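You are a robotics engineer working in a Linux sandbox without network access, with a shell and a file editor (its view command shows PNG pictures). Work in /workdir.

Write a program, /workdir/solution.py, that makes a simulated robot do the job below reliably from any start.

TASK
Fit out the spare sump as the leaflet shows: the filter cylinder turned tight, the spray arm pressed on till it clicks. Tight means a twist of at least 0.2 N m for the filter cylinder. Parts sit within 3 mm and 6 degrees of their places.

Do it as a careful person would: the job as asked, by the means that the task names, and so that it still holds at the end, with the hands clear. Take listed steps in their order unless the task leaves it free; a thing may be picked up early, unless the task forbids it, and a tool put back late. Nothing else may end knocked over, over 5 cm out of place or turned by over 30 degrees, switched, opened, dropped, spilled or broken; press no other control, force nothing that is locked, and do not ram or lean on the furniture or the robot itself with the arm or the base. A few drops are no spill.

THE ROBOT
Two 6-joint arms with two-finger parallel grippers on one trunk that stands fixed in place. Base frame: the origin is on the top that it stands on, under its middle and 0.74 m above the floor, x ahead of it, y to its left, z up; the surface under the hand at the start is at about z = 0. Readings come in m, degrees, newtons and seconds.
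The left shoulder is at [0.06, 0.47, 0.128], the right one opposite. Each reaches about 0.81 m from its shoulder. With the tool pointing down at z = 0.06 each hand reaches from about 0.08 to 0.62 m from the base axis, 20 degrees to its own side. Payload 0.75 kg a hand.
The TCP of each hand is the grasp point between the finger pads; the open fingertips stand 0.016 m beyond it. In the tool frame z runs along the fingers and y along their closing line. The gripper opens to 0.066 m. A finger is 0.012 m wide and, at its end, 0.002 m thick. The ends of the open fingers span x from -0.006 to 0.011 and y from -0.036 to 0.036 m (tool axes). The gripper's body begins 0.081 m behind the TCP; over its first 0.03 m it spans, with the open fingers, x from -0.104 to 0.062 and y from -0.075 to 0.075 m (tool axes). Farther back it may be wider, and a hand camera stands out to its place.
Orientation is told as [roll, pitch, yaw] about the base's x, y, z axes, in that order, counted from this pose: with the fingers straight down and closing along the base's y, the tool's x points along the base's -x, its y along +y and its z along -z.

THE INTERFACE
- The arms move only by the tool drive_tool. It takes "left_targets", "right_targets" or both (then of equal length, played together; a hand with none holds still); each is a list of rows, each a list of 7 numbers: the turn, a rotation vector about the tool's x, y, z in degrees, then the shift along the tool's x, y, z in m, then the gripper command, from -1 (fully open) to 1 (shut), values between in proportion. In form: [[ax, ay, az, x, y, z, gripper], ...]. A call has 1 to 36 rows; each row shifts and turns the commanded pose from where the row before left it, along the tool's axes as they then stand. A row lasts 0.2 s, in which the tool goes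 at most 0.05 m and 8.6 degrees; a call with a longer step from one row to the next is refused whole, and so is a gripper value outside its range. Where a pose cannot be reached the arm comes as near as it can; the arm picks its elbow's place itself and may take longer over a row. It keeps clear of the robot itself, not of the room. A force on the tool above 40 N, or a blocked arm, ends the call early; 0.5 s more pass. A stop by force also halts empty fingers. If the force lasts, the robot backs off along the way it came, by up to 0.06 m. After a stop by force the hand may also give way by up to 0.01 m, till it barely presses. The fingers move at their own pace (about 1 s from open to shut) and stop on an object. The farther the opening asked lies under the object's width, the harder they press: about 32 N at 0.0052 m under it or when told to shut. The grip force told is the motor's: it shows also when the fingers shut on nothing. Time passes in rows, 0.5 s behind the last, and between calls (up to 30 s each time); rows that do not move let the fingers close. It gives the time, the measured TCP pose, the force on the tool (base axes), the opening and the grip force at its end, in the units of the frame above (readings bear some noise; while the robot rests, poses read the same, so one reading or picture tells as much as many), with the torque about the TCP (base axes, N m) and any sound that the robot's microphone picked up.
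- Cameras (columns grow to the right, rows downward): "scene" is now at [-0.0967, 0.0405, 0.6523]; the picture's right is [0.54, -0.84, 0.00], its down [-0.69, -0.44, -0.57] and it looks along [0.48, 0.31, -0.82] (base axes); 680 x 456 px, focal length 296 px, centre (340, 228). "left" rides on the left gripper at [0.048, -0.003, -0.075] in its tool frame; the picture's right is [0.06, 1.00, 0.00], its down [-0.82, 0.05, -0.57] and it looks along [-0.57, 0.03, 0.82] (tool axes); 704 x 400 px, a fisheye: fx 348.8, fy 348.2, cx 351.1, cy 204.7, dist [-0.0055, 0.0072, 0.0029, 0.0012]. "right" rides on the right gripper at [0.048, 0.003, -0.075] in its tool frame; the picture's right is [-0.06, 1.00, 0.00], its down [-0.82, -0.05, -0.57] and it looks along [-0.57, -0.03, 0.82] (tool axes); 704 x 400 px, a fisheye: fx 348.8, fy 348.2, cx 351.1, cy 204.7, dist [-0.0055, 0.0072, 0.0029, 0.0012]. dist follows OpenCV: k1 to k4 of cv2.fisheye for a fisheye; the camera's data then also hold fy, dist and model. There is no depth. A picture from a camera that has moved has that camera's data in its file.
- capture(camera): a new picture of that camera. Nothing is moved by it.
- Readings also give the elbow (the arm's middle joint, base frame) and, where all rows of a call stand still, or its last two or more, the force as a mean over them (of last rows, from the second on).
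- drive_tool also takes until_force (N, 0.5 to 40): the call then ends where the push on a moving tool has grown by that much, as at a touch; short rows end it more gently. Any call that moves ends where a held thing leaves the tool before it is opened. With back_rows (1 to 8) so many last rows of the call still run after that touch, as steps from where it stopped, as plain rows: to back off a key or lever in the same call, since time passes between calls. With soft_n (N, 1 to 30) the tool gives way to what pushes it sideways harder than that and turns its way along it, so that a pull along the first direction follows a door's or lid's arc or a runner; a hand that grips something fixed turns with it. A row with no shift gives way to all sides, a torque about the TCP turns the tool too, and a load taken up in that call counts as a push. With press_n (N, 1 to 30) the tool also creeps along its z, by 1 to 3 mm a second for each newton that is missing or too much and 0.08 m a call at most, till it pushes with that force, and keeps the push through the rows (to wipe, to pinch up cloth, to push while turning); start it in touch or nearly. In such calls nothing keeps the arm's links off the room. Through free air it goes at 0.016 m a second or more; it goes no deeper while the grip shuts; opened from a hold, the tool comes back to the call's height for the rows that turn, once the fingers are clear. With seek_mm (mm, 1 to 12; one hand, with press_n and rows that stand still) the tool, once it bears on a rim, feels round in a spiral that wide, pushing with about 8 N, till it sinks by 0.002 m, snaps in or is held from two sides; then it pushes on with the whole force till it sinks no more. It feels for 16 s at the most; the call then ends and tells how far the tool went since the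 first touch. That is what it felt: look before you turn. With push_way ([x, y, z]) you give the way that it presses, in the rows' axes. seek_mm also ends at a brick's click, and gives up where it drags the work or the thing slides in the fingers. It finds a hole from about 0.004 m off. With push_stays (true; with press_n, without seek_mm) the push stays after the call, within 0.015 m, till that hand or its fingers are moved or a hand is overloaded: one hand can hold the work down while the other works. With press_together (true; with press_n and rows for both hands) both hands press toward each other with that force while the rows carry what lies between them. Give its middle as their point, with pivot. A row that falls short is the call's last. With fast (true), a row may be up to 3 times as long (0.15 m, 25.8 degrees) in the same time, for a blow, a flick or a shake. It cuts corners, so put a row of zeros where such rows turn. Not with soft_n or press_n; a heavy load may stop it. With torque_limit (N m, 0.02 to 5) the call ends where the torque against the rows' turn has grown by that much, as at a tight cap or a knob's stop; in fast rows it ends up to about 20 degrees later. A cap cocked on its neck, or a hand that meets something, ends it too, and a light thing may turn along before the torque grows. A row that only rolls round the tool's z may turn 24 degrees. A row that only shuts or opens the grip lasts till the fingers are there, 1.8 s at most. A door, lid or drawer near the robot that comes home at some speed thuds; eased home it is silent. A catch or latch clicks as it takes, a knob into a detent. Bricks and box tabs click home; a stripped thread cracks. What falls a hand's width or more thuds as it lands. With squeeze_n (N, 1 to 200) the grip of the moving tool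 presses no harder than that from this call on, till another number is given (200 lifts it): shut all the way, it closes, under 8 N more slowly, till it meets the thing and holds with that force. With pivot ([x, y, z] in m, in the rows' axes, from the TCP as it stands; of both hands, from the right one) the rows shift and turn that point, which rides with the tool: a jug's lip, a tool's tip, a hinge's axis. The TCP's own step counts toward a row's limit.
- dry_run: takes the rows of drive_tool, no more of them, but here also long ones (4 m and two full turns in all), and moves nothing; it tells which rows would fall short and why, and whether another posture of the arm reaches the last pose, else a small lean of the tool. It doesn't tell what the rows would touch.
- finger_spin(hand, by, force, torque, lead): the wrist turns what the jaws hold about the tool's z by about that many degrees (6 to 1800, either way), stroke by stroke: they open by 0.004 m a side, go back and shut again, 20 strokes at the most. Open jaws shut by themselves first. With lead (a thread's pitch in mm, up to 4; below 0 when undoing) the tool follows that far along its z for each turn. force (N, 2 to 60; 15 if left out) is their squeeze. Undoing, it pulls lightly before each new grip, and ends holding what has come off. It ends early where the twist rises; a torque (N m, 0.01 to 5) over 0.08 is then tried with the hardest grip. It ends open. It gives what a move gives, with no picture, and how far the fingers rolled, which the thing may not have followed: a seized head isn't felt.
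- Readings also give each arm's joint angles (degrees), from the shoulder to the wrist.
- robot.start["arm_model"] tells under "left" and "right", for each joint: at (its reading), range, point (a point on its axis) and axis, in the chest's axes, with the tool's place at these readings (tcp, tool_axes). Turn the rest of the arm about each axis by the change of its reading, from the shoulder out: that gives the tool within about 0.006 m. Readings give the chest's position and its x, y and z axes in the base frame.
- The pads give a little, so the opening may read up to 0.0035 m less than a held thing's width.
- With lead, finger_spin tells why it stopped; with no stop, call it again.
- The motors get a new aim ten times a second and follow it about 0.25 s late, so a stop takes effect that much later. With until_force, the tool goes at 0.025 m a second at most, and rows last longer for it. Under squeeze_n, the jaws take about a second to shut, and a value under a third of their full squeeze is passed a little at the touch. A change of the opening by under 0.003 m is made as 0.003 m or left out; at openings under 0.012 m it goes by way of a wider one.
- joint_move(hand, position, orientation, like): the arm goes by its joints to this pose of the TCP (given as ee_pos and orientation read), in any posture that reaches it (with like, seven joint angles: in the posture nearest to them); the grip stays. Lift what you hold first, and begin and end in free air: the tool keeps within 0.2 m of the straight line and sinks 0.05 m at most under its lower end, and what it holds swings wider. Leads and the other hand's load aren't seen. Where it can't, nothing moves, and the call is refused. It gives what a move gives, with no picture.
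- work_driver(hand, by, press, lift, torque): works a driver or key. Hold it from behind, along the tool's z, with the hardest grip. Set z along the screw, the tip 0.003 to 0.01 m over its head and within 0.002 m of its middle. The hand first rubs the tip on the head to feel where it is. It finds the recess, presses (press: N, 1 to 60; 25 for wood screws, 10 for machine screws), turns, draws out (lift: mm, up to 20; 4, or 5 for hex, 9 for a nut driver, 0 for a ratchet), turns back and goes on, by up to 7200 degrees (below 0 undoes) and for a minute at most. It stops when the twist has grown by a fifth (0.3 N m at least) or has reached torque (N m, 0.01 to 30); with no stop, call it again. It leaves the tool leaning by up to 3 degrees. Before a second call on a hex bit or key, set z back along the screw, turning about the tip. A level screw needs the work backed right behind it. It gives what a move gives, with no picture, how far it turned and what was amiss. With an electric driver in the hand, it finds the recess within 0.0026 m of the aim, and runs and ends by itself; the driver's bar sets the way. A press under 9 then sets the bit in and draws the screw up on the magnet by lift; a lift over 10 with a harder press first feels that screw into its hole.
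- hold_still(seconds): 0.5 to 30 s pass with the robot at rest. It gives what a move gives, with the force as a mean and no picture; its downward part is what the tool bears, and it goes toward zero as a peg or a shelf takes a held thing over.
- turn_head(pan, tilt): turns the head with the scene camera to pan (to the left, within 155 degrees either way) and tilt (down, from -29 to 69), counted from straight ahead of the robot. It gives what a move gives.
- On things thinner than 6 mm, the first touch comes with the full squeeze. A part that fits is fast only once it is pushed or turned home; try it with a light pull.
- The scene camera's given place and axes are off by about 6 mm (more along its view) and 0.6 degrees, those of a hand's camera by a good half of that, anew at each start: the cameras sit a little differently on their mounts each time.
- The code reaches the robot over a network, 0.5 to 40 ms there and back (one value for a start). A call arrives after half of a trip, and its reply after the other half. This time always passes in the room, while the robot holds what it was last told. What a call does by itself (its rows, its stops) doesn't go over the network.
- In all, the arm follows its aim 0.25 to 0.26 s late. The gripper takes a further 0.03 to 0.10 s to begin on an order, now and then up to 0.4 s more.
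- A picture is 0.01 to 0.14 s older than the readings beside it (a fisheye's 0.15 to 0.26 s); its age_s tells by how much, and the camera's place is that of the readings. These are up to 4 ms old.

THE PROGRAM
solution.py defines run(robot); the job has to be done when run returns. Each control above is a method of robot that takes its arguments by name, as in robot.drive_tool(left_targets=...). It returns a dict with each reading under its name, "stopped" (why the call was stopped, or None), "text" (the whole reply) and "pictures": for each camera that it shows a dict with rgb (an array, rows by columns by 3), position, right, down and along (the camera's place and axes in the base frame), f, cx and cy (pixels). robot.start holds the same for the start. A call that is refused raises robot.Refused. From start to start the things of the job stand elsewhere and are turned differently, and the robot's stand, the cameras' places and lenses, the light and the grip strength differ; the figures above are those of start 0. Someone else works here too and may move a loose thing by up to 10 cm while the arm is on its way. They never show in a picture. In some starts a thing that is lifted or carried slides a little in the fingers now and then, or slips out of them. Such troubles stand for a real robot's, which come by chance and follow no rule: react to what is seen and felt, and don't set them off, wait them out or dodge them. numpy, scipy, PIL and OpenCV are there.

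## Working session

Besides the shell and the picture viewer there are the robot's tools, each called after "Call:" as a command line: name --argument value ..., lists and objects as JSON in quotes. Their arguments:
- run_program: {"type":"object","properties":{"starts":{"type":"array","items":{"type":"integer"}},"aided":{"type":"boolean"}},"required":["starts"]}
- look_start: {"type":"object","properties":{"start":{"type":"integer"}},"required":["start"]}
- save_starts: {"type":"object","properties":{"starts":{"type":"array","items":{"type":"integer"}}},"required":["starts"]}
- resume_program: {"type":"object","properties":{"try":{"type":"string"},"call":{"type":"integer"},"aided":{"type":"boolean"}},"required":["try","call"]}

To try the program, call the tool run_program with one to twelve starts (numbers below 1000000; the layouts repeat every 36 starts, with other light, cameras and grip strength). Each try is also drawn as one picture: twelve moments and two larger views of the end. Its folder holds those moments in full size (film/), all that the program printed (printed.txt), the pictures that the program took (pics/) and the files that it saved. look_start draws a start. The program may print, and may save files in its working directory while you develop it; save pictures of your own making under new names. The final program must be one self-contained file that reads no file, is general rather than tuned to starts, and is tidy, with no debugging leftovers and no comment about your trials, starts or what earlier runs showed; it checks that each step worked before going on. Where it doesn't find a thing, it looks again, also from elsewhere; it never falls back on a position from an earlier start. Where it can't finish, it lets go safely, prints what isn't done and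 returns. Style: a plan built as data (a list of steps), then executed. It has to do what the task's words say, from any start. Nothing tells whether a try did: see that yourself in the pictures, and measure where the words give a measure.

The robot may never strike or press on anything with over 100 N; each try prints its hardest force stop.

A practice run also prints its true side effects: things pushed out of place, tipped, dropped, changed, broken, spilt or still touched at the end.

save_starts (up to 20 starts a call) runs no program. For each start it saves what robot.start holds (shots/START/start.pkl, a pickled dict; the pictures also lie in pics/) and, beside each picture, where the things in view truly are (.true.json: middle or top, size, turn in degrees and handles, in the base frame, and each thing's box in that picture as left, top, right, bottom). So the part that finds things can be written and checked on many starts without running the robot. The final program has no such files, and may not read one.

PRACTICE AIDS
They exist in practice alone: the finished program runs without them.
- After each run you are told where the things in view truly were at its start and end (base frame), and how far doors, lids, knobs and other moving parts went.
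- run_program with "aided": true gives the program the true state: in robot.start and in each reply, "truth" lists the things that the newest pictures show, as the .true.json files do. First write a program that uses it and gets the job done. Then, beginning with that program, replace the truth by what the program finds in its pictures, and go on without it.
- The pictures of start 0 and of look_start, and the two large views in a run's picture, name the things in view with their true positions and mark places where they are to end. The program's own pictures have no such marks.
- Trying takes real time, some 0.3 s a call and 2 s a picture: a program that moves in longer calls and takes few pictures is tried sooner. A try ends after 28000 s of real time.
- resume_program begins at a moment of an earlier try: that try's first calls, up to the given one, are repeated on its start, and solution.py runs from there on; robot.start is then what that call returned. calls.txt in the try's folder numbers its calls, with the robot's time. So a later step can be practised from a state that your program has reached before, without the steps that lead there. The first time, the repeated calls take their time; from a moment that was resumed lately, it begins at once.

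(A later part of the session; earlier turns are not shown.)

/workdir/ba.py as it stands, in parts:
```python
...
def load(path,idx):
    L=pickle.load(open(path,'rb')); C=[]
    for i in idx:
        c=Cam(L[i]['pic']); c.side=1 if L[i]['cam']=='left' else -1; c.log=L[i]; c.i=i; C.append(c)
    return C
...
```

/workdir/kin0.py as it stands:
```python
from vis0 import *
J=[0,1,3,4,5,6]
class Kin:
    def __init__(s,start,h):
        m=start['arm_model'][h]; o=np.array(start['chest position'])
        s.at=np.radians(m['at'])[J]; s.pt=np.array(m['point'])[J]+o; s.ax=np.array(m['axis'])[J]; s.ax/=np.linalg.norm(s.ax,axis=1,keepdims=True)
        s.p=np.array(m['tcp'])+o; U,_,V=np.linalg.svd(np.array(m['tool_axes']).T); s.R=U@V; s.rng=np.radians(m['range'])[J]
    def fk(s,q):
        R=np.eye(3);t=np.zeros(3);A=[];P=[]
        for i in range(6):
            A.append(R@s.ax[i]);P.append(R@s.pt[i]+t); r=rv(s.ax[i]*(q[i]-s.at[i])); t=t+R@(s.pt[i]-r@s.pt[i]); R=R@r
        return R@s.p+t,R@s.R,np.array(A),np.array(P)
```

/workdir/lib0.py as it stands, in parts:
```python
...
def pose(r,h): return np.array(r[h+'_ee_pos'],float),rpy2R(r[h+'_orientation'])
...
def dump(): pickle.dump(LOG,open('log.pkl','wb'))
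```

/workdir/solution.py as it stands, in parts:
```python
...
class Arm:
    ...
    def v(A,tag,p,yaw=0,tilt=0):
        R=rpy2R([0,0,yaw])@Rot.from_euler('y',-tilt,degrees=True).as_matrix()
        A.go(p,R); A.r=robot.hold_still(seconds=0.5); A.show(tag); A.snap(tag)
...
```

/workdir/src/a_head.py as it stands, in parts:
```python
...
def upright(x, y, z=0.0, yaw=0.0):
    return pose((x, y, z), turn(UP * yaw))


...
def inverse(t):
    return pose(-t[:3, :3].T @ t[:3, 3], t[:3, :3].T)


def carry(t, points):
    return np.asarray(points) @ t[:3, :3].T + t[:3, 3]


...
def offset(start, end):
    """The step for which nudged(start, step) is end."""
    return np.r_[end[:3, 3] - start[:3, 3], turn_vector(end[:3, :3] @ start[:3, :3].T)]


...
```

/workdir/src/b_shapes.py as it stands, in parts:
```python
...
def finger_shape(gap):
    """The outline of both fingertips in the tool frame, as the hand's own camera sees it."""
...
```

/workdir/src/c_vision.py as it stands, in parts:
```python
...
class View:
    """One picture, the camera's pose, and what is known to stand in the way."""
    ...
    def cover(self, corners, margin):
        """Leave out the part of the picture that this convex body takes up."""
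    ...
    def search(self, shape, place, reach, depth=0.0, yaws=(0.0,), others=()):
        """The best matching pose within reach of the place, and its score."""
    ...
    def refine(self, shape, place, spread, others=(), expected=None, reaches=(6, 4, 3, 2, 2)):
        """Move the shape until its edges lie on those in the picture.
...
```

```bash
cd /workdir; cat > core.py <<'E'
import glob,pickle
exec(''.join(open(f).read() for f in sorted(glob.glob('/workdir/src/[a-c]*.py'))))
E
cat > t4.py <<'E'
from core import *
import lib0,time
from kin0 import Kin,J
out={}
for s in (1,37,73):
    L=pickle.load(open(f'runs/007_start{s}/log.pkl','rb')); mounts={}; D={'left':[],'right':[]}
    W={SUMP:upright(.32,-.065,0,-90*DEG),SCREEN:upright(.282,.163,0,165*DEG),SPRAY_ARM:upright(.228,-.214,0,-3*DEG)}
    for l in L[1:]:
        h=l['cam']; v=View(l['pic']); T=pose(*lib0.pose(l['last'],h)); nominal=inverse(T)@v.camera
        if l['tag']=='f':
            F=finger_shape(.066); p,sc=v.search(F,T,.012,.018); f=v.refine(F,p,[.005]*3+[.006]*3,expected=T); mounts[h]=(inverse(f.pose)@v.camera,nominal); print(s,h,round(sc,2),f.support,f.count,(offset(T,f.pose)*[1e3,1e3,1e3,57,57,57]).round(1)); continue
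        Tt=v.camera@inverse(mounts[h][0])
        for w in (1,-1):
            for P in FINGER_PIECES: v.cover(carry(Tt,(P+[0,.033,0])*[1,w,1]),4)
        best=None
        for sh in W:
            if h=='right' and sh is SCREEN or h=='left' and sh is SPRAY_ARM: continue
            oth=[(o,W[o]) for o in W if o is not sh]
            p,sc=v.search(sh,W[sh],.03,.018,yaws=(-.05,0,.05),others=oth); f=v.refine(sh,p,[.02]*3+[.07]*3,others=oth,expected=W[sh],reaches=(8,8,6,4,3,2,2))
            if f.good:
                sd=np.sqrt(np.diag(np.linalg.inv(f.information+1e-3*np.eye(6))))
                if best is None or sd[3:].max()<best[0][3:].max(): best=(sd,sh,f,sc)
        if best is None: print('none');continue
        sd,sh,f,sc=best; true=W[sh]@inverse(f.pose)@Tt
        D[h].append((true,T,v.camera@inverse(mounts[h][1]),np.radians(l['last'][h+'_joint angles'])[J],sd,sh.name,sc,f.support,l['last'][h+'_ft_force']))
    out[s]=D
pickle.dump(out,open('cal.pkl','wb'))
E
time python3 t4.py; cat > t5.py <<'E'
from core import *
from kin0 import Kin,J
out=pickle.load(open('cal.pkl','rb')); np.set_printoptions(linewidth=200,suppress=True)
U=np.array([1e3,1e3,1e3,57.3,57.3,57.3])
for s,D in out.items():
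  st=pickle.load(open(f'shots/{s}/start.pkl','rb'))
  for h in D:
    K=Kin(st,h); M=[];y=[]
    for true,T,Tc,q,sd,*_ in D[h]:
        p,R,A,P=K.fk(q); M.append(np.r_[np.cross(A,p-P).T,A.T]); y.append(offset(Tc,true))
    M=np.array(M);y=np.array(y); w=np.array([1e3]*3+[200]*3)
    dq=np.linalg.lstsq((M*w[:,None]).reshape(-1,6),(y*w).ravel(),rcond=None)[0]; res=y-M@dq
    print(s,h,'dq',np.degrees(dq).round(2),'rms',(res.std(0)*U).round(2))
    if s==37:
        for d,a,r in zip(D[h],y,res): print(np.degrees(d[3]).round(),(a*U).round(1),(r*U).round(1),d[5][:4],(d[4][3:]*57).round(1),round(d[6],2),round(d[7],2))
E
python3 t5.py
```

```text
1 right 0.96 0.9875 79 [ 4.3  0.  -5.3  0.2 -0.1 -0. ]
1 left 0.87 0.95 76 [-3.8  2.7  8.2  0.2 -0.2 -0.6]
37 right 0.95 0.9875 79 [ 6.2  0.9 -8.4  0.1 -0.2 -0.1]
37 left 0.99 1.0 80 [ 1.9  2.8 -3.6 -0.  -0.1 -0.1]
73 right 0.95 0.9875 79 [ 5.7 -1.4 -6.7  0.4 -0.1  0.1]
73 left 0.99 1.0 80 [ 1.9 -2.2  1.7 -0.2  0.  -0.1]
1 left dq [ 0.9   0.18  0.03 -1.77 -1.03 -1.56] rms [0.75 0.61 0.62 0.25 0.15 0.29]
1 right dq [-0.98 -0.79  0.96  3.54 -1.13  0.09] rms [1.2  1.62 1.79 0.27 0.51 1.08]
37 left dq [ 0.98  0.07  0.2  -1.72 -1.21 -1.61] rms [0.9  0.71 0.39 0.24 0.17 0.3 ]
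[57.  2. 94. -1. 85. 57.] [ 1.4 -3.4 -1.4  0.3 -2.1 -2.4] [-0.2 -0.3  0.1  0.1 -0.1  0.4] flat [0.2 0.2 0.2] 0.9 1.0
[ 57.   6. 107.  -1.  67.  57.] [ 0.9 -3.4 -1.6  0.2 -1.9 -2.9] [-0.1 -0.3 -0.3  0.2 -0.1  0.4] flat [0.1 0.1 0.1] 0.84 0.99
[ 53.   6. 108.  -0.  67.  -7.] [ 0.5 -3.4 -1.8  0.4 -1.8 -3. ] [-0.8 -0.5 -0.4  0.2 -0.   0.3] flat [0.1 0.1 0.1] 0.84 0.98
[ 53.   6. 108.  -1.  66. -66.] [-0.1 -4.1 -1.5  0.6 -1.7 -3. ] [-1.3 -1.2 -0.2  0.4  0.1  0.3] flat [0.1 0.1 0.1] 0.77 0.94
[ 56.  11. 101.  -0.  68. 116.] [ 0.3 -1.8 -1.8  0.1 -2.1 -3.6] [-0.5  1.4 -0.4 -0.1 -0.3 -0.3] flat [0.1 0.1 0.1] 0.84 1.0
[ 57. -13. 134.  -6.  35.  10.] [-2.1 -4.9  0.3  0.8 -2.5 -3.1] [-1.6 -1.  -0.1  0.4 -0.3  0.3] flat [0.1 0.1 0.1] 0.76 0.94
[60. 26. 60. -1. 95.  0.] [ 0.4 -4.2 -1.1 -0.  -1.6 -2.6] [ 0.5  0.1  0.5 -0.1  0.3 -0.1] sump [0.1 0.2 0.2] 0.79 0.91
[62. 22. 69. -1. 76.  2.] [-0.  -4.6 -0.7  0.2 -2.3 -2.8] [ 0.9 -0.1  0.   0.  -0.  -0.2] sump [0.1 0.1 0.2] 0.77 0.93
[62. 15. 86. -2. 55.  2.] [-1.3 -4.6  0.2  0.3 -2.6 -3. ] [ 0.6 -0.   0.3  0.1 -0.2 -0.2] sump [0.1 0.1 0.3] 0.66 0.9
[ 60.  26.  66.  -1.  89. -30.] [ 0.1 -5.  -1.7  0.1 -1.7 -3. ] [ 0.3 -0.8 -0.2  0.   0.2 -0.3] sump [0.1 0.1 0.2] 0.79 0.87
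[70. 24. 70. -1. 88. 40.] [ 0.7 -3.3 -0.7 -0.8 -1.9 -3. ] [ 1.4  0.7  1.  -0.6  0.  -0.3] flat [0.2 0.2 0.2] 0.86 0.99
37 right dq [-0.9  -0.74  0.83  3.58 -1.    0.06] rms [1.62 2.32 2.13 0.43 0.64 1.39]
[59. 22. 66. -0. 93. 59.] [-3.9  2.   1.1  3.   2.7 -1.1] [ 0.5 -0.6 -0.5  0.3  0.1 -0.3] sump [0.1 0.1 0.1] 0.74 0.99
[59. 16. 82. -0. 84. 59.] [-4.6  2.   0.5  2.9  2.3 -1. ] [ 0.4 -0.5 -0.7  0.2 -0.3  0.4] sump [0.2 0.2 0.3] 0.76 0.96
[59. 16. 82. -0. 84. 10.] [-5.3  3.   1.2  2.8  2.7 -1.8] [-0.3  0.5 -0.   0.1  0.1 -0.4] sump [0.1 0.1 0.2] 0.69 0.93
[ 53.  15.  82.  -0.  84. -37.] [-5.5  2.8  1.2  2.9  2.4 -1.7] [-0.7 -0.2 -0.   0.1  0.1 -0.3] sump [0.1 0.1 0.1] 0.67 0.86
[ 53.  15.  74.  -0.  93. -77.] [-6.1  1.8  1.   2.9  2.4 -1.2] [-1.4 -1.3 -0.2  0.1  0.1 -0.3] sump [0.2 0.1 0.2] 0.77 0.93
[55.  2. 95. -2. 69.  6.] [-4.4  2.5  1.7  3.1  2.5 -1.6] [ 0.3  0.4  0.8  0.3  0.1 -0.2] sump [0.2 0.1 0.2] 0.73 0.93
[ 58.  -8. 114.  -5.  50.  11.] [-3.7  1.8  1.8  2.8  2.6 -2. ] [ 0.2  1.3  1.6  0.2  0.1 -0.1] sump [0.2 0.1 0.2] 0.58 0.83
[ 60. -14. 132.  -9.  34.  16.] [-2.1 -1.1  3.2  2.5  2.5 -1.6] [ 0.5 -0.1  3.2  0.   0.2  0.9] sump [0.1 0.2 0.6] 0.62 0.81
[ 57.   1. 110.  -0.  69.   7.] [-5.3  3.5  2.   2.6  2.5 -2.3] [0.3 0.8 1.7 0.  0.2 0. ] sump [0.1 0.2 0.3] 0.69 0.89
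[68. 12. 80. -1. 89. 67.] [-12.8  -7.1  -7.5   0.8  -0.1   5.3] [-7.2 -8.8 -8.5 -1.4 -3.1  6.3] sump [0.3 0.2 0.6] 0.71 0.71
[ 61.  29.  55.  -0.  97. 101.] [-3.1  0.7  1.2  2.8  2.7 -0.8] [ 0.8 -1.6 -0.8  0.3  0.  -0.2] sump [0.1 0.1 0.2] 0.66 0.91
[ 60.  37.  43.  -0. 101. 150.] [-3.3 -0.2  1.2  2.6  2.6 -0.7] [-0.1 -2.8 -1.2  0.  -0.  -0.3] sump [0.1 0.1 0.1] 0.62 0.82
[60. 23. 65. -0. 93. 60.] [-4.   2.1  1.1  3.   2.7 -1.1] [ 0.3 -0.4 -0.6  0.4  0.1 -0.3] sump [0.1 0.1 0.1] 0.69 0.99
[59. 22. 70. -0. 89. 59.] [-4.   2.1  1.2  3.   2.6 -1.4] [ 0.5 -0.4 -0.4  0.3  0.  -0.3] sump [0.1 0.1 0.1] 0.72 0.97
[59. 22. 66. -0. 93. 59.] [-3.9  2.1  0.9  3.   2.7 -1.2] [ 0.5 -0.5 -0.7  0.3  0.1 -0.3] sump [0.1 0.1 0.1] 0.75 0.99
[59. 22. 65. -0. 93. 59.] [-3.7  1.6  1.1  3.   2.7 -1.1] [ 0.7 -0.9 -0.5  0.3  0.1 -0.3] sump [0.1 0.1 0.1] 0.73 0.99
[59. 22. 65. -0. 93. 59.] [-3.7  2.   1.1  3.   2.7 -1.1] [ 0.7 -0.5 -0.6  0.4  0.1 -0.3] sump [0.1 0.1 0.1] 0.72 0.98
[59. 23. 64. -0. 94. 59.] [-3.9  1.7  1.   3.   2.7 -1. ] [ 0.5 -0.8 -0.6  0.4  0.1 -0.3] sump [0.1 0.1 0.1] 0.71 0.99
[59. 23. 65. -0. 93. 59.] [-4.   1.8  1.2  3.   2.6 -1.2] [ 0.4 -0.7 -0.5  0.4  0.  -0.3] sump [0.1 0.1 0.1] 0.73 0.99
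[ 59. -10. 107.  -0.  84. -31.] [-8.5  7.4  1.8  1.7  2.6 -2.2] [-1.5  4.1  2.3 -0.9  0.  -0.8] spra [0.8 0.2 0.1] 0.98 0.99
[ 58.  -5. 121.  -0.  64. -31.] [-6.8  4.   1.7  2.6  2.3 -3.3] [-0.8  1.5  1.7  0.1  0.1 -0.7] spra [0.5 0.1 0.1] 0.8 0.92
[ 58.   0. 126.  -0.  54. -31.] [-6.   3.8  1.8  2.2  2.  -3.8] [-1.   1.9  1.4 -0.1 -0.  -0.8] spra [0.3 0.1 0.1] 0.56 0.89
[ 61.  -6. 124.  -0.  64.  61.] [-5.8  5.   0.8  2.   2.1 -3.3] [ 0.5  2.6  0.9 -0.4 -0.3 -0.7] spra [0.7 0.2 0.1] 0.89 0.9
73 left dq [ 1.06  0.03  0.15 -1.73 -1.17 -1.46] rms [1.34 0.89 0.43 0.31 0.21 0.37]
73 right dq [-0.94 -0.63  0.7   3.57 -0.94  0.18] rms [1.5  2.26 2.15 0.4  0.59 1.19]
real	0m24.208s
user	0m23.262s
sys	0m1.072s
```

```bash
cd /workdir && ls && cat src/a_head.py src/b_shapes.py
```

```text
all_ba.pkl
all_ba3.pkl
ba.py
ba2.py
ba3.py
ba_all.py
ba_fing.py
ba_sump.py
cal.pkl
core.py
kin0.py
lib0.py
mont.py
pics
runs
shots
showlog.py
solution.py
src
start0
sump_ba.pkl
t1.py
t2.py
t3.py
t4.py
t5.py
tab.py
v
vis0.py
"""Fit out the spare sump: screen, filter cylinder, strainer basket, bearing ring, spray arm.

The head camera finds the parts roughly. The hand cameras then fit edge models of the parts,
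which gives their place relative to the fingers and also calibrates the arms' joint readings.
Lengths are in metres, angles in radians, and a pose is a 4 x 4 matrix in the base frame.
"""
from dataclasses import dataclass, field

import cv2
import numpy as np
from scipy.ndimage import map_coordinates, maximum_filter
from scipy.spatial.transform import Rotation

DEG = np.pi / 180
UP = np.array([0.0, 0.0, 1.0])


class Trouble(Exception):
    """A step did not work as it should."""


# ---------------------------------------------------------------- poses

def turn(vector):
    return Rotation.from_rotvec(vector).as_matrix()


def turn_vector(matrix):
    return Rotation.from_matrix(matrix).as_rotvec()


def pose(place=(0, 0, 0), axes=None):
    out = np.eye(4)
    out[:3, 3] = place
    if axes is not None:
        out[:3, :3] = axes
    return out


def upright(x, y, z=0.0, yaw=0.0):
    return pose((x, y, z), turn(UP * yaw))


def squared(axes):
    u, _, v = np.linalg.svd(axes)
    return u @ v


def inverse(t):
    return pose(-t[:3, :3].T @ t[:3, 3], t[:3, :3].T)


def carry(t, points):
    return np.asarray(points) @ t[:3, :3].T + t[:3, 3]


def nudged(t, step):
    """The pose shifted by step[:3] and turned in place by step[3:], in base axes."""
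    return pose(t[:3, 3] + step[:3], turn(step[3:]) @ t[:3, :3])


def raised(t, height):
    return pose(t[:3, 3] + UP * height, t[:3, :3])


def offset(start, end):
    """The step for which nudged(start, step) is end."""
    return np.r_[end[:3, 3] - start[:3, 3], turn_vector(end[:3, :3] @ start[:3, :3].T)]


def yaw_of(t):
    return np.arctan2(t[1, 0], t[0, 0])


def lean_of(t):
    return np.arccos(np.clip(t[2, 2], -1, 1))


def wrapped(angle, period=2 * np.pi):
    return (angle + period / 2) % period - period / 2


def length(vector):
    return np.linalg.norm(vector, axis=-1)


def unit(vector):
    return vector / (length(vector)[..., None] + 1e-12)


def grid(*axes):
    return np.stack(np.meshgrid(*axes, indexing="ij"), -1).reshape(-1, len(axes))


def span(half, step):
    count = int(np.ceil(half / step - 1e-9))
    return np.arange(-count, count + 1) * step


# ---------------------------------------------------------------- what the parts look like

CHANNELS = np.array([[1 / 3, 1 / 3, 1 / 3], [-1, 0, 1], [1, 0, 0], [0, 0, 1]], np.float32)
LIGHT, BLUENESS, RED, BLUE = range(4)
RISES, FALLS, EITHER = 1, -1, 0        # what the channel does outward across an edge
FAR, NEAR, ALL = -1, 1, 0              # on which side of the thing, for the camera, it shows
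EDGE = np.dtype([("at", float, 3), ("along", float, 3), ("out", float, 3),
                 ("channel", int), ("sign", int), ("side", int)])


def edge_points(at, along, out, channel, sign, side):
    points = np.zeros(len(at), EDGE)
    points["at"], points["along"], points["out"] = at, along, out
    points["channel"], points["sign"], points["side"] = channel, sign, side
    return points


def circle(radius, z, channel, sign, side=ALL, x=0.0, y=0.0, count=40, keep=None):
    angle = (np.arange(count) + 0.5) * 2 * np.pi / count
    out = np.c_[np.cos(angle), np.sin(angle), np.zeros(count)]
    if keep is not None:
        out = out[keep(out)]
    return edge_points(radius * out + (x, y, z), np.cross(UP, out), out, channel, sign, side)


def line(start, end, out, channel, sign, side=ALL, count=10):
    at = np.linspace(start, end, count + 2)[1:-1]
    return edge_points(at, unit(at[-1] - at[0]), unit(np.array(out, float)), channel, sign, side)


@dataclass
class Drum:
    """An upright solid cylinder with round holes (x, y, radius) through it."""
    radius: float
    low: float
    high: float
    x: float = 0.0
    y: float = 0.0
    holes: tuple = ()

    def hides(self, points, eye, grow):
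        ray = eye - points
        rise = np.where(abs(ray[:, 2]) < 1e-9, 1e-9, ray[:, 2])
        ends = (np.array([[self.low - grow], [self.high + grow]]) - points[:, 2]) / rise
        first, last = np.clip(ends.min(0), 0, 1), np.clip(ends.max(0), 0, 1)
        start, ray = points[:, :2], ray[:, :2]
        closest = (((self.x, self.y) - start) * ray).sum(1) / ((ray ** 2).sum(1) + 1e-12)
        closest = start + np.clip(closest, first, last)[:, None] * ray
        hit = (last > first) & (length(closest - (self.x, self.y)) < self.radius + grow)
        for x, y, radius in self.holes:
            widest = np.maximum(*(length(start + s[:, None] * ray - (x, y)) for s in (first, last)))
            hit &= widest > radius - grow
        return hit

    def distance(self, points):
        aside = length(points[..., :2] - (self.x, self.y)) - self.radius
        above = np.maximum(points[..., 2] - self.high, self.low - points[..., 2])
        outside = np.hypot(np.maximum(aside, 0), np.maximum(above, 0))
        return outside + np.minimum(np.maximum(aside, above), 0)


@dataclass(eq=False)
class Shape:
    """A thing in its own frame: the origin under its middle, z up."""
    name: str
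    edges: np.ndarray
    drums: list
    period: float = 0.0    # the turn after which it looks the same; 0 if it is round

    def __post_init__(self):
        self.edges = np.concatenate(self.edges)
        self.height = max(drum.high for drum in self.drums)
        self.radius = max(np.hypot(drum.x, drum.y) + drum.radius for drum in self.drums)


# The sump's and the screen's x axis runs from the spindle to the bore.
BORE_X, SPINDLE_X = 0.04, -0.04
BORE_FLOOR, DISH_FLOOR, RIM_TOP, SHOULDER, SPINDLE_TOP = 0.022, 0.072, 0.0785, 0.116, 0.145
NOZZLES = [(way * x, way * y) for way in (1, -1)
           for x, y in ((0.045, 0.004), (0.072, -0.004), (0.098, 0.003), (0.124, -0.002))]

SUMP = Shape("sump", [
    circle(0.096, RIM_TOP, BLUENESS, FALLS, FAR, count=120),
    circle(0.0266, DISH_FLOOR, LIGHT, RISES, x=BORE_X, count=60),
    circle(0.0266, BORE_FLOOR + 0.0004, LIGHT, RISES, x=BORE_X),
    circle(0.0074, SPINDLE_TOP, LIGHT, RISES, x=SPINDLE_X, count=30),
    circle(0.0154, SHOULDER, LIGHT, EITHER, x=SPINDLE_X, count=24),
], [
    Drum(0.096, 0.0, DISH_FLOOR, holes=((BORE_X, 0, 0.0266),)),
    Drum(0.096, DISH_FLOOR, RIM_TOP, holes=((0, 0, 0.090),)),
    Drum(0.0154, DISH_FLOOR, SHOULDER, x=SPINDLE_X),
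    Drum(0.011, SHOULDER, SPINDLE_TOP, x=SPINDLE_X),
], 2 * np.pi)

SCREEN = Shape("flat filter screen", [
    circle(0.0885, 0.002, RED, RISES, count=90),
    circle(0.083, 0.002, BLUE, FALLS, count=90),
    circle(0.0264, 0.002, BLUENESS, EITHER, x=BORE_X),
    circle(0.0234, 0.0202, LIGHT, RISES, FAR, x=SPINDLE_X),
    circle(0.0234, 0.0202, LIGHT, EITHER, NEAR, x=SPINDLE_X),
    circle(0.0182, 0.0202, LIGHT, EITHER, x=SPINDLE_X),
], [
    Drum(0.0885, 0.0, 0.002, holes=((BORE_X, 0, 0.0264), (SPINDLE_X, 0, 0.0182))),
    Drum(0.0234, 0.002, 0.0202, x=SPINDLE_X, holes=((SPINDLE_X, 0, 0.0182),)),
], 2 * np.pi)

CYLINDER = Shape("filter cylinder", [
    circle(0.0292, 0.067, BLUENESS, FALLS, FAR, count=60),
    circle(0.0292, 0.0512, BLUENESS, FALLS, NEAR, count=60),
    circle(0.0224, 0.067, BLUENESS, RISES, NEAR, count=60),
    circle(0.0224, 0.0523, BLUENESS, RISES, FAR, count=60),
    circle(0.0257, 0.0, RED, RISES, NEAR),
], [
    Drum(0.0257, 0.0, 0.0512, holes=((0, 0, 0.0224),)),
    Drum(0.0292, 0.0512, 0.067, holes=((0, 0, 0.0224),)),
])

BASKET = Shape("strainer basket", [
    circle(0.026, 0.0405, BLUE, FALLS, FAR, count=60),
    circle(0.026, 0.0385, BLUE, FALLS, NEAR, count=60),
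    circle(0.0178, 0.0405, BLUE, RISES, NEAR),
    circle(0.0186, 0.0, BLUE, FALLS, NEAR),
    *(line((-0.02, y, 0.055), (0.02, y, 0.055), (0, y, 0), BLUE, FALLS, count=14)
      for y in (0.0056, -0.0056)),
], [
    Drum(0.0186, 0.0, 0.0385),
    Drum(0.026, 0.0385, 0.0405),
    *(Drum(0.0056, 0.0405, 0.055, x=x) for x in np.linspace(-0.016, 0.016, 7)),
], np.pi)

RING = Shape("bearing ring", [
    circle(0.0185, 0.012, RED, RISES, FAR),
    circle(0.0185, 0.0, RED, RISES, NEAR),
    circle(0.012, 0.012, RED, FALLS, NEAR, count=30),
    circle(0.012, 0.0, RED, FALLS, FAR, count=30),
], [Drum(0.0185, 0.0, 0.012, holes=((0, 0, 0.012),))])

SPRAY_ARM = Shape("spray arm", [
    circle(0.024, 0.0227, BLUENESS, FALLS, FAR, keep=lambda out: abs(out[:, 1]) > 0.75),
    circle(0.024, 0.0, BLUENESS, FALLS, NEAR, keep=lambda out: abs(out[:, 1]) > 0.75),
    circle(0.024, 0.0227, LIGHT, EITHER),
    *(circle(0.0044, 0.017, BLUENESS, FALLS, x=x, y=y, count=10) for x, y in NOZZLES),
    *(line((0.03 * a, 0.018 * b, 0.0148), (0.12 * a, 0.0123 * b, 0.0148), (0, b, 0),
           BLUENESS, FALLS, FAR, count=12) for a in (1, -1) for b in (1, -1)),
], [
    Drum(0.024, 0.0, 0.0227),
    *(Drum(0.0195 - 0.06 * abs(x), 0.003, 0.015, x=x) for x in np.linspace(-0.124, 0.124, 18)),
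], np.pi)


def finger_shape(gap):
    """The outline of both fingertips in the tool frame, as the hand's own camera sees it."""
    edges = []
    for way in (1, -1):
        outer, corner, inner, outer_root, inner_root = (
            (x, way * (gap / 2 + y), z) for x, y, z in (
                (0.0085, 0.0017, 0.016), (0.0084, 0.0001, 0.016), (-0.0015, 0.0001, 0.016),
                (0.0157, 0.0172, -0.02), (-0.0179, 0.0046, -0.03)))
        edges += [line(outer, outer_root, (1, 0.3 * way, 0.3), LIGHT, RISES, count=16),
                  line(corner, inner, (0, -way, 0.3), LIGHT, RISES, count=8),
                  line(inner, inner_root, (-0.3, -way, 0), LIGHT, RISES, count=16)]
    return Shape("fingers", edges, [Drum(0.0, 0.0, 0.0)])


# One finger as two convex pieces (blade and knuckle); y counts outward from its pad.
FINGER_PIECES = [
    np.array([(0.0085, 0, 0.016), (0.0085, 0.0017, 0.016), (-0.0015, 0, 0.016),
              (0.0187, 0.024, -0.035), (-0.030, 0.008, -0.064), (0.0, 0.04, -0.06)]),
    np.array([(x, y, z) for x, z in ((0.02, -0.03), (0.027, -0.036), (0.031, -0.045), (0.03, -0.07),
                                     (0.0, -0.07)) for y in (0.004, 0.033)]),
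]
```

```bash
cd /workdir && cat src/c_vision.py core.py lib0.py kin0.py
```

```text
# ---------------------------------------------------------------- fitting shapes to pictures

@dataclass
class Fit:
    pose: np.ndarray
    information: np.ndarray    # what the edges tell about a nudge of the pose
    support: float             # the share of the expected edges that was found
    count: int                 # how many edge points were found

    @property
    def good(self):
        return self.support > 0.55 and self.count >= 20


class View:
    """One picture, the camera's pose, and what is known to stand in the way."""

    def __init__(self, picture):
        axes = squared(np.array([picture["right"], picture["down"], picture["along"]]).T)
        self.camera = pose(picture["position"], axes)
        self.focal = np.array([picture["f"], picture.get("fy", picture["f"])])
        self.centre = np.array([picture["cx"], picture["cy"]]) - 0.5
        self.fisheye = picture["dist"] if picture.get("model") == "fisheye" else None
        self.rgb = picture["rgb"].astype(np.float32)
        exposure = 110 / max(np.percentile(self.rgb.mean(2), 70), 20)
        planes = np.moveaxis(self.rgb @ CHANNELS.T * exposure, 2, 0).astype(np.float32)
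        self.sharp = np.array([cv2.GaussianBlur(plane, (0, 0), 0.7) for plane in planes])
        soft = 1.0 if self.fisheye is None else 1.8
        self.soft = np.array([cv2.GaussianBlur(plane, (0, 0), soft) for plane in planes])
        self.usable = np.zeros(self.rgb.shape[:2], bool)
        self.usable[3:-3, 3:-3] = True

    def project(self, points):
        local = (np.asarray(points) - self.camera[:3, 3]) @ self.camera[:3, :3]
        if self.fisheye is None:
            return local[..., :2] / np.maximum(local[..., 2:], 1e-3) * self.focal + self.centre
        aside = np.hypot(local[..., 0], local[..., 1]) + 1e-12
        angle = np.arctan2(aside, local[..., 2])
        bent = angle * np.polyval([*self.fisheye[::-1], 1], np.minimum(angle, 1.6) ** 2)
        return local[..., :2] * (bent / aside)[..., None] * self.focal + self.centre

    def index(self, pixels):
        rows, columns = self.usable.shape
        return (np.clip(np.rint(pixels[..., 1]), 0, rows - 1).astype(int),
                np.clip(np.rint(pixels[..., 0]), 0, columns - 1).astype(int))

    def cover(self, corners, margin):
        """Leave out the part of the picture that this convex body takes up."""
        ribs = np.linspace(corners[:, None], corners[None, :], 9).reshape(9, -1, 3)
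        outline = np.clip(self.project(ribs), -3000, 3000).round().astype(np.int32)
        mask = np.zeros(self.usable.shape, np.uint8)
        count = len(corners)
        for a in range(count):
            for b in range(a):
                for c in range(b):
                    sides = [outline[:, i * count + j] for i, j in ((a, b), (b, c), (c, a))]
                    cv2.fillPoly(mask, [np.concatenate(sides)], 1)
        self.usable &= cv2.dilate(mask, np.ones((2 * margin + 1,) * 2, np.uint8)) == 0

    def shown_edges(self, shape, place, others):
        """The shape's edge points that nothing hides, with their pixels and outward normals."""
        edges = shape.edges
        eye = carry(inverse(place), self.camera[:3, 3])
        facing = (unit(eye - edges["at"]) * edges["out"]).sum(1)
        shown = (edges["side"] == ALL) | (facing * edges["side"] > 0.02)
        for drum in shape.drums:
            shown &= ~drum.hides(edges["at"], eye, -0.0006)
        for other, other_place in others:
            points = carry(inverse(other_place) @ place, edges["at"])
            eye = carry(inverse(other_place), self.camera[:3, 3])
            for drum in other.drums:
                hidden = drum.hides(points, eye, 0.0012)
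                touching = drum.distance(points) < 0.0012
                shown &= ~np.where(touching, drum.hides(points, eye, -0.0006), hidden)
        edges = edges[shown]
        pixels, ahead, outside = (self.project(carry(place, edges["at"] + 1e-4 * step))
                                  for step in (0, edges["along"], edges["out"]))
        normals = unit(ahead - pixels)[:, ::-1] * (-1, 1)
        normals *= np.sign(((outside - pixels) * normals).sum(1))[:, None]
        return edges, pixels, normals

    def scores(self, shape, place, shifts, others=()):
        """How well the shape's outline matches the picture at each shift of its place."""
        edges, _, normals = self.shown_edges(shape, place, others)
        signed = np.flatnonzero(edges["sign"] != EITHER)
        signed = signed[::max(1, len(signed) // 70)]
        edges, across = edges[signed], normals[signed] * (1.3 if self.fisheye is None else 2.5)
        pixels = self.project(carry(place, edges["at"]) + shifts[:, None])
        outer, inner = (self.soft[(edges["channel"], *self.index(pixels + way * across))]
                        for way in (1, -1))
        usable = self.usable[self.index(pixels)]
        match = np.clip(edges["sign"] * (outer - inner) / 20, -0.6, 1) * usable
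        return match.sum(1) / (0.7 * usable.sum(1) + 0.3 * len(edges) + 1)

    def search(self, shape, place, reach, depth=0.0, yaws=(0.0,), others=()):
        """The best matching pose within reach of the place, and its score."""
        sight = place[:3, 3] + UP * shape.height / 2 - self.camera[:3, 3]
        stride = length(sight) / self.focal[0] * (1.2 if self.fisheye is None else 4)
        across = unit(np.cross(sight, self.camera[:3, 0]))
        axes = np.array([unit(np.cross(across, sight)), across, unit(sight)])
        if not depth:
            axes = np.eye(3)
        shifts = grid(span(reach, stride), span(reach, stride), span(depth, 0.006)) @ axes
        best_score, best = -np.inf, place
        for yaw in yaws:
            turned = place @ upright(0, 0, 0, yaw)
            scores = self.scores(shape, turned, shifts, others)
            if scores.max() > best_score:
                best_score = scores.max()
                best = nudged(turned, np.r_[shifts[scores.argmax()], 0, 0, 0])
        return best, best_score

    def find_edges(self, edges, pixels, normals, reach):
        """For each point: how far along its normal the nearest strong step lies, and its height."""
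        steps = np.arange(-reach - 1.5, reach + 1.6, 0.5)
        channel = np.repeat(edges["channel"][:, None], len(steps), 1)
        profile = 0
        for aside in (-1.2, 0, 1.2):
            at = ((pixels + aside * normals[:, ::-1] * (-1, 1))[:, None]
                  + steps[:, None] * normals[:, None])
            profile = profile + map_coordinates(
                self.sharp, [channel, at[..., 1], at[..., 0]], order=1, mode="nearest") / 3
        slope = profile[:, 2:] - profile[:, :-2]
        slope = np.where(edges["sign"][:, None] == EITHER, abs(slope), slope * edges["sign"][:, None])
        before, middle, after, steps = slope[:, :-2], slope[:, 1:-1], slope[:, 2:], steps[2:-2]
        peaks = np.where((middle >= before) & (middle >= after), middle, 0)
        best = (np.sqrt(np.maximum(peaks, 0)) * np.exp(-0.8 * (steps / reach) ** 2)).argmax(1)
        before, height, after = (a[np.arange(len(best)), best] for a in (before, peaks, after))
        fraction = 0.25 * (before - after) / np.minimum(before - 2 * height + after, -1e-6)
        return steps[best] + np.clip(fraction, -0.25, 0.25), height

    def refine(self, shape, place, spread, others=(), expected=None, reaches=(6, 4, 3, 2, 2)):
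        """Move the shape until its edges lie on those in the picture.

        spread: how far each of the six parts of a nudge may well be from the expected pose.
        """
        expected = place if expected is None else expected
        stiffness = np.diag(1 / np.square(spread))
        for reach in reaches:
            edges, pixels, normals = self.shown_edges(shape, place, others)
            usable = self.usable[self.index(pixels)]
            if reach > 3:
                usable &= edges["sign"] != EITHER
            if usable.sum() < 8:
                return Fit(place, np.zeros((6, 6)), 0.0, 0)
            edges, pixels, normals = edges[usable], pixels[usable], normals[usable]
            distance, height = self.find_edges(edges, pixels, normals, reach)
            found = pixels + distance[:, None] * normals
            trust = np.clip((height - 1.2) / 5, 0, 1) * self.usable[self.index(found)]
            for _ in range(4):
                points = carry(place, edges["at"])
                pixels = self.project(points)
                miss = ((found - pixels) * normals).sum(1)
                slope = np.stack([((self.project(points + 1e-5 * axis) - pixels) * normals).sum(1)
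                                  for axis in np.eye(3)], 1) / 1e-5
                slope = np.c_[slope, np.cross(points - place[:3, 3], slope)]
                weight = trust / (1 + (miss / (0.3 * reach)) ** 2) ** 2 / (0.4 * reach) ** 2
                information = slope.T @ (slope * weight[:, None])
                pull = slope.T @ (weight * miss) + stiffness @ offset(place, expected)
                place = nudged(place, np.linalg.solve(information + stiffness, pull))
        matched = (abs(miss) < 1.0) & (trust > 0.1)
        signed = edges["sign"] != EITHER
        return Fit(place, information, matched[signed].sum() / max(signed.sum(), 1), matched.sum())


import glob,pickle
exec(''.join(open(f).read() for f in sorted(glob.glob('/workdir/src/[a-c]*.py'))))
import numpy as np, pickle, json
from scipy.spatial.transform import Rotation as Rot
R0=np.diag([-1.,1,-1])
def rpy2R(o): return Rot.from_euler('xyz',o,degrees=True).as_matrix()@R0
def R2rpy(R): return Rot.from_matrix(R@R0).as_euler('xyz',degrees=True)
def pose(r,h): return np.array(r[h+'_ee_pos'],float),rpy2R(r[h+'_orientation'])
def rows_between(p0,Ra,p1,Rb,g,step=0.04,ang=7):
    rv=Rot.from_matrix(Ra.T@Rb).as_rotvec()
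    n=int(max(1,np.ceil(np.linalg.norm(p1-p0)/step),np.ceil(np.degrees(np.linalg.norm(rv))/ang)))
    rows=[];R=Ra
    for i in range(n):
        rows.append([*np.degrees(rv/n),*(R.T@((p1-p0)/n)),g])
        R=R@Rot.from_rotvec(rv/n).as_matrix()
    return [[float(x) for x in r] for r in rows]
LOG=[]
class Arm:
    def __init__(s,robot,h):
        s.robot=robot;s.h=h;s.r=robot.start;s.p,s.R=pose(s.r,h);s.g=-1
    def drive(s,rows,**k):
        for i in range(0,len(rows),36):
            s.r=s.robot.drive_tool(**{s.h+'_targets':rows[i:i+36]},**k)
        return s.r
    def go(s,p,o=None,g=None,**k):
        p=np.array(p,float); R=s.R if o is None else (rpy2R(o) if np.ndim(o)==1 else o)
        if g is not None: s.g=g
        kk={a:k.pop(a) for a in ('step','ang') if a in k}
        s.drive(rows_between(s.p,s.R,p,R,s.g,**kk),**k); s.p,s.R=p,R
        return s.r
    def show(s,tag=''):
        r=s.r;h=s.h
        print(tag,'t',r['t'],'cmd',s.p.round(4),R2rpy(s.R).round(1),'at',r[h+'_ee_pos'],r[h+'_orientation'],'F',r[h+'_ft_force'],r[h+'_torque'],'gap',r[h+'_finger_gap'],r[h+'_grip_force'],r['stopped'])
    def snap(s,tag='',cam=None):
        cam=cam or s.h
        r=s.robot.capture(camera=cam)
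        LOG.append(dict(tag=tag,cam=cam,pic=r['pictures'][cam],r={k:v for k,v in r.items() if k!='pictures'},last={k:v for k,v in s.r.items() if k!='pictures'},cmd=(s.p,s.R)))
        return r
def dump(): pickle.dump(LOG,open('log.pkl','wb'))
from vis0 import *
J=[0,1,3,4,5,6]
class Kin:
    def __init__(s,start,h):
        m=start['arm_model'][h]; o=np.array(start['chest position'])
        s.at=np.radians(m['at'])[J]; s.pt=np.array(m['point'])[J]+o; s.ax=np.array(m['axis'])[J]; s.ax/=np.linalg.norm(s.ax,axis=1,keepdims=True)
        s.p=np.array(m['tcp'])+o; U,_,V=np.linalg.svd(np.array(m['tool_axes']).T); s.R=U@V; s.rng=np.radians(m['range'])[J]
    def fk(s,q):
        R=np.eye(3);t=np.zeros(3);A=[];P=[]
        for i in range(6):
            A.append(R@s.ax[i]);P.append(R@s.pt[i]+t); r=rv(s.ax[i]*(q[i]-s.at[i])); t=t+R@(s.pt[i]-r@s.pt[i]); R=R@r
        return R@s.p+t,R@s.R,np.array(A),np.array(P)
```

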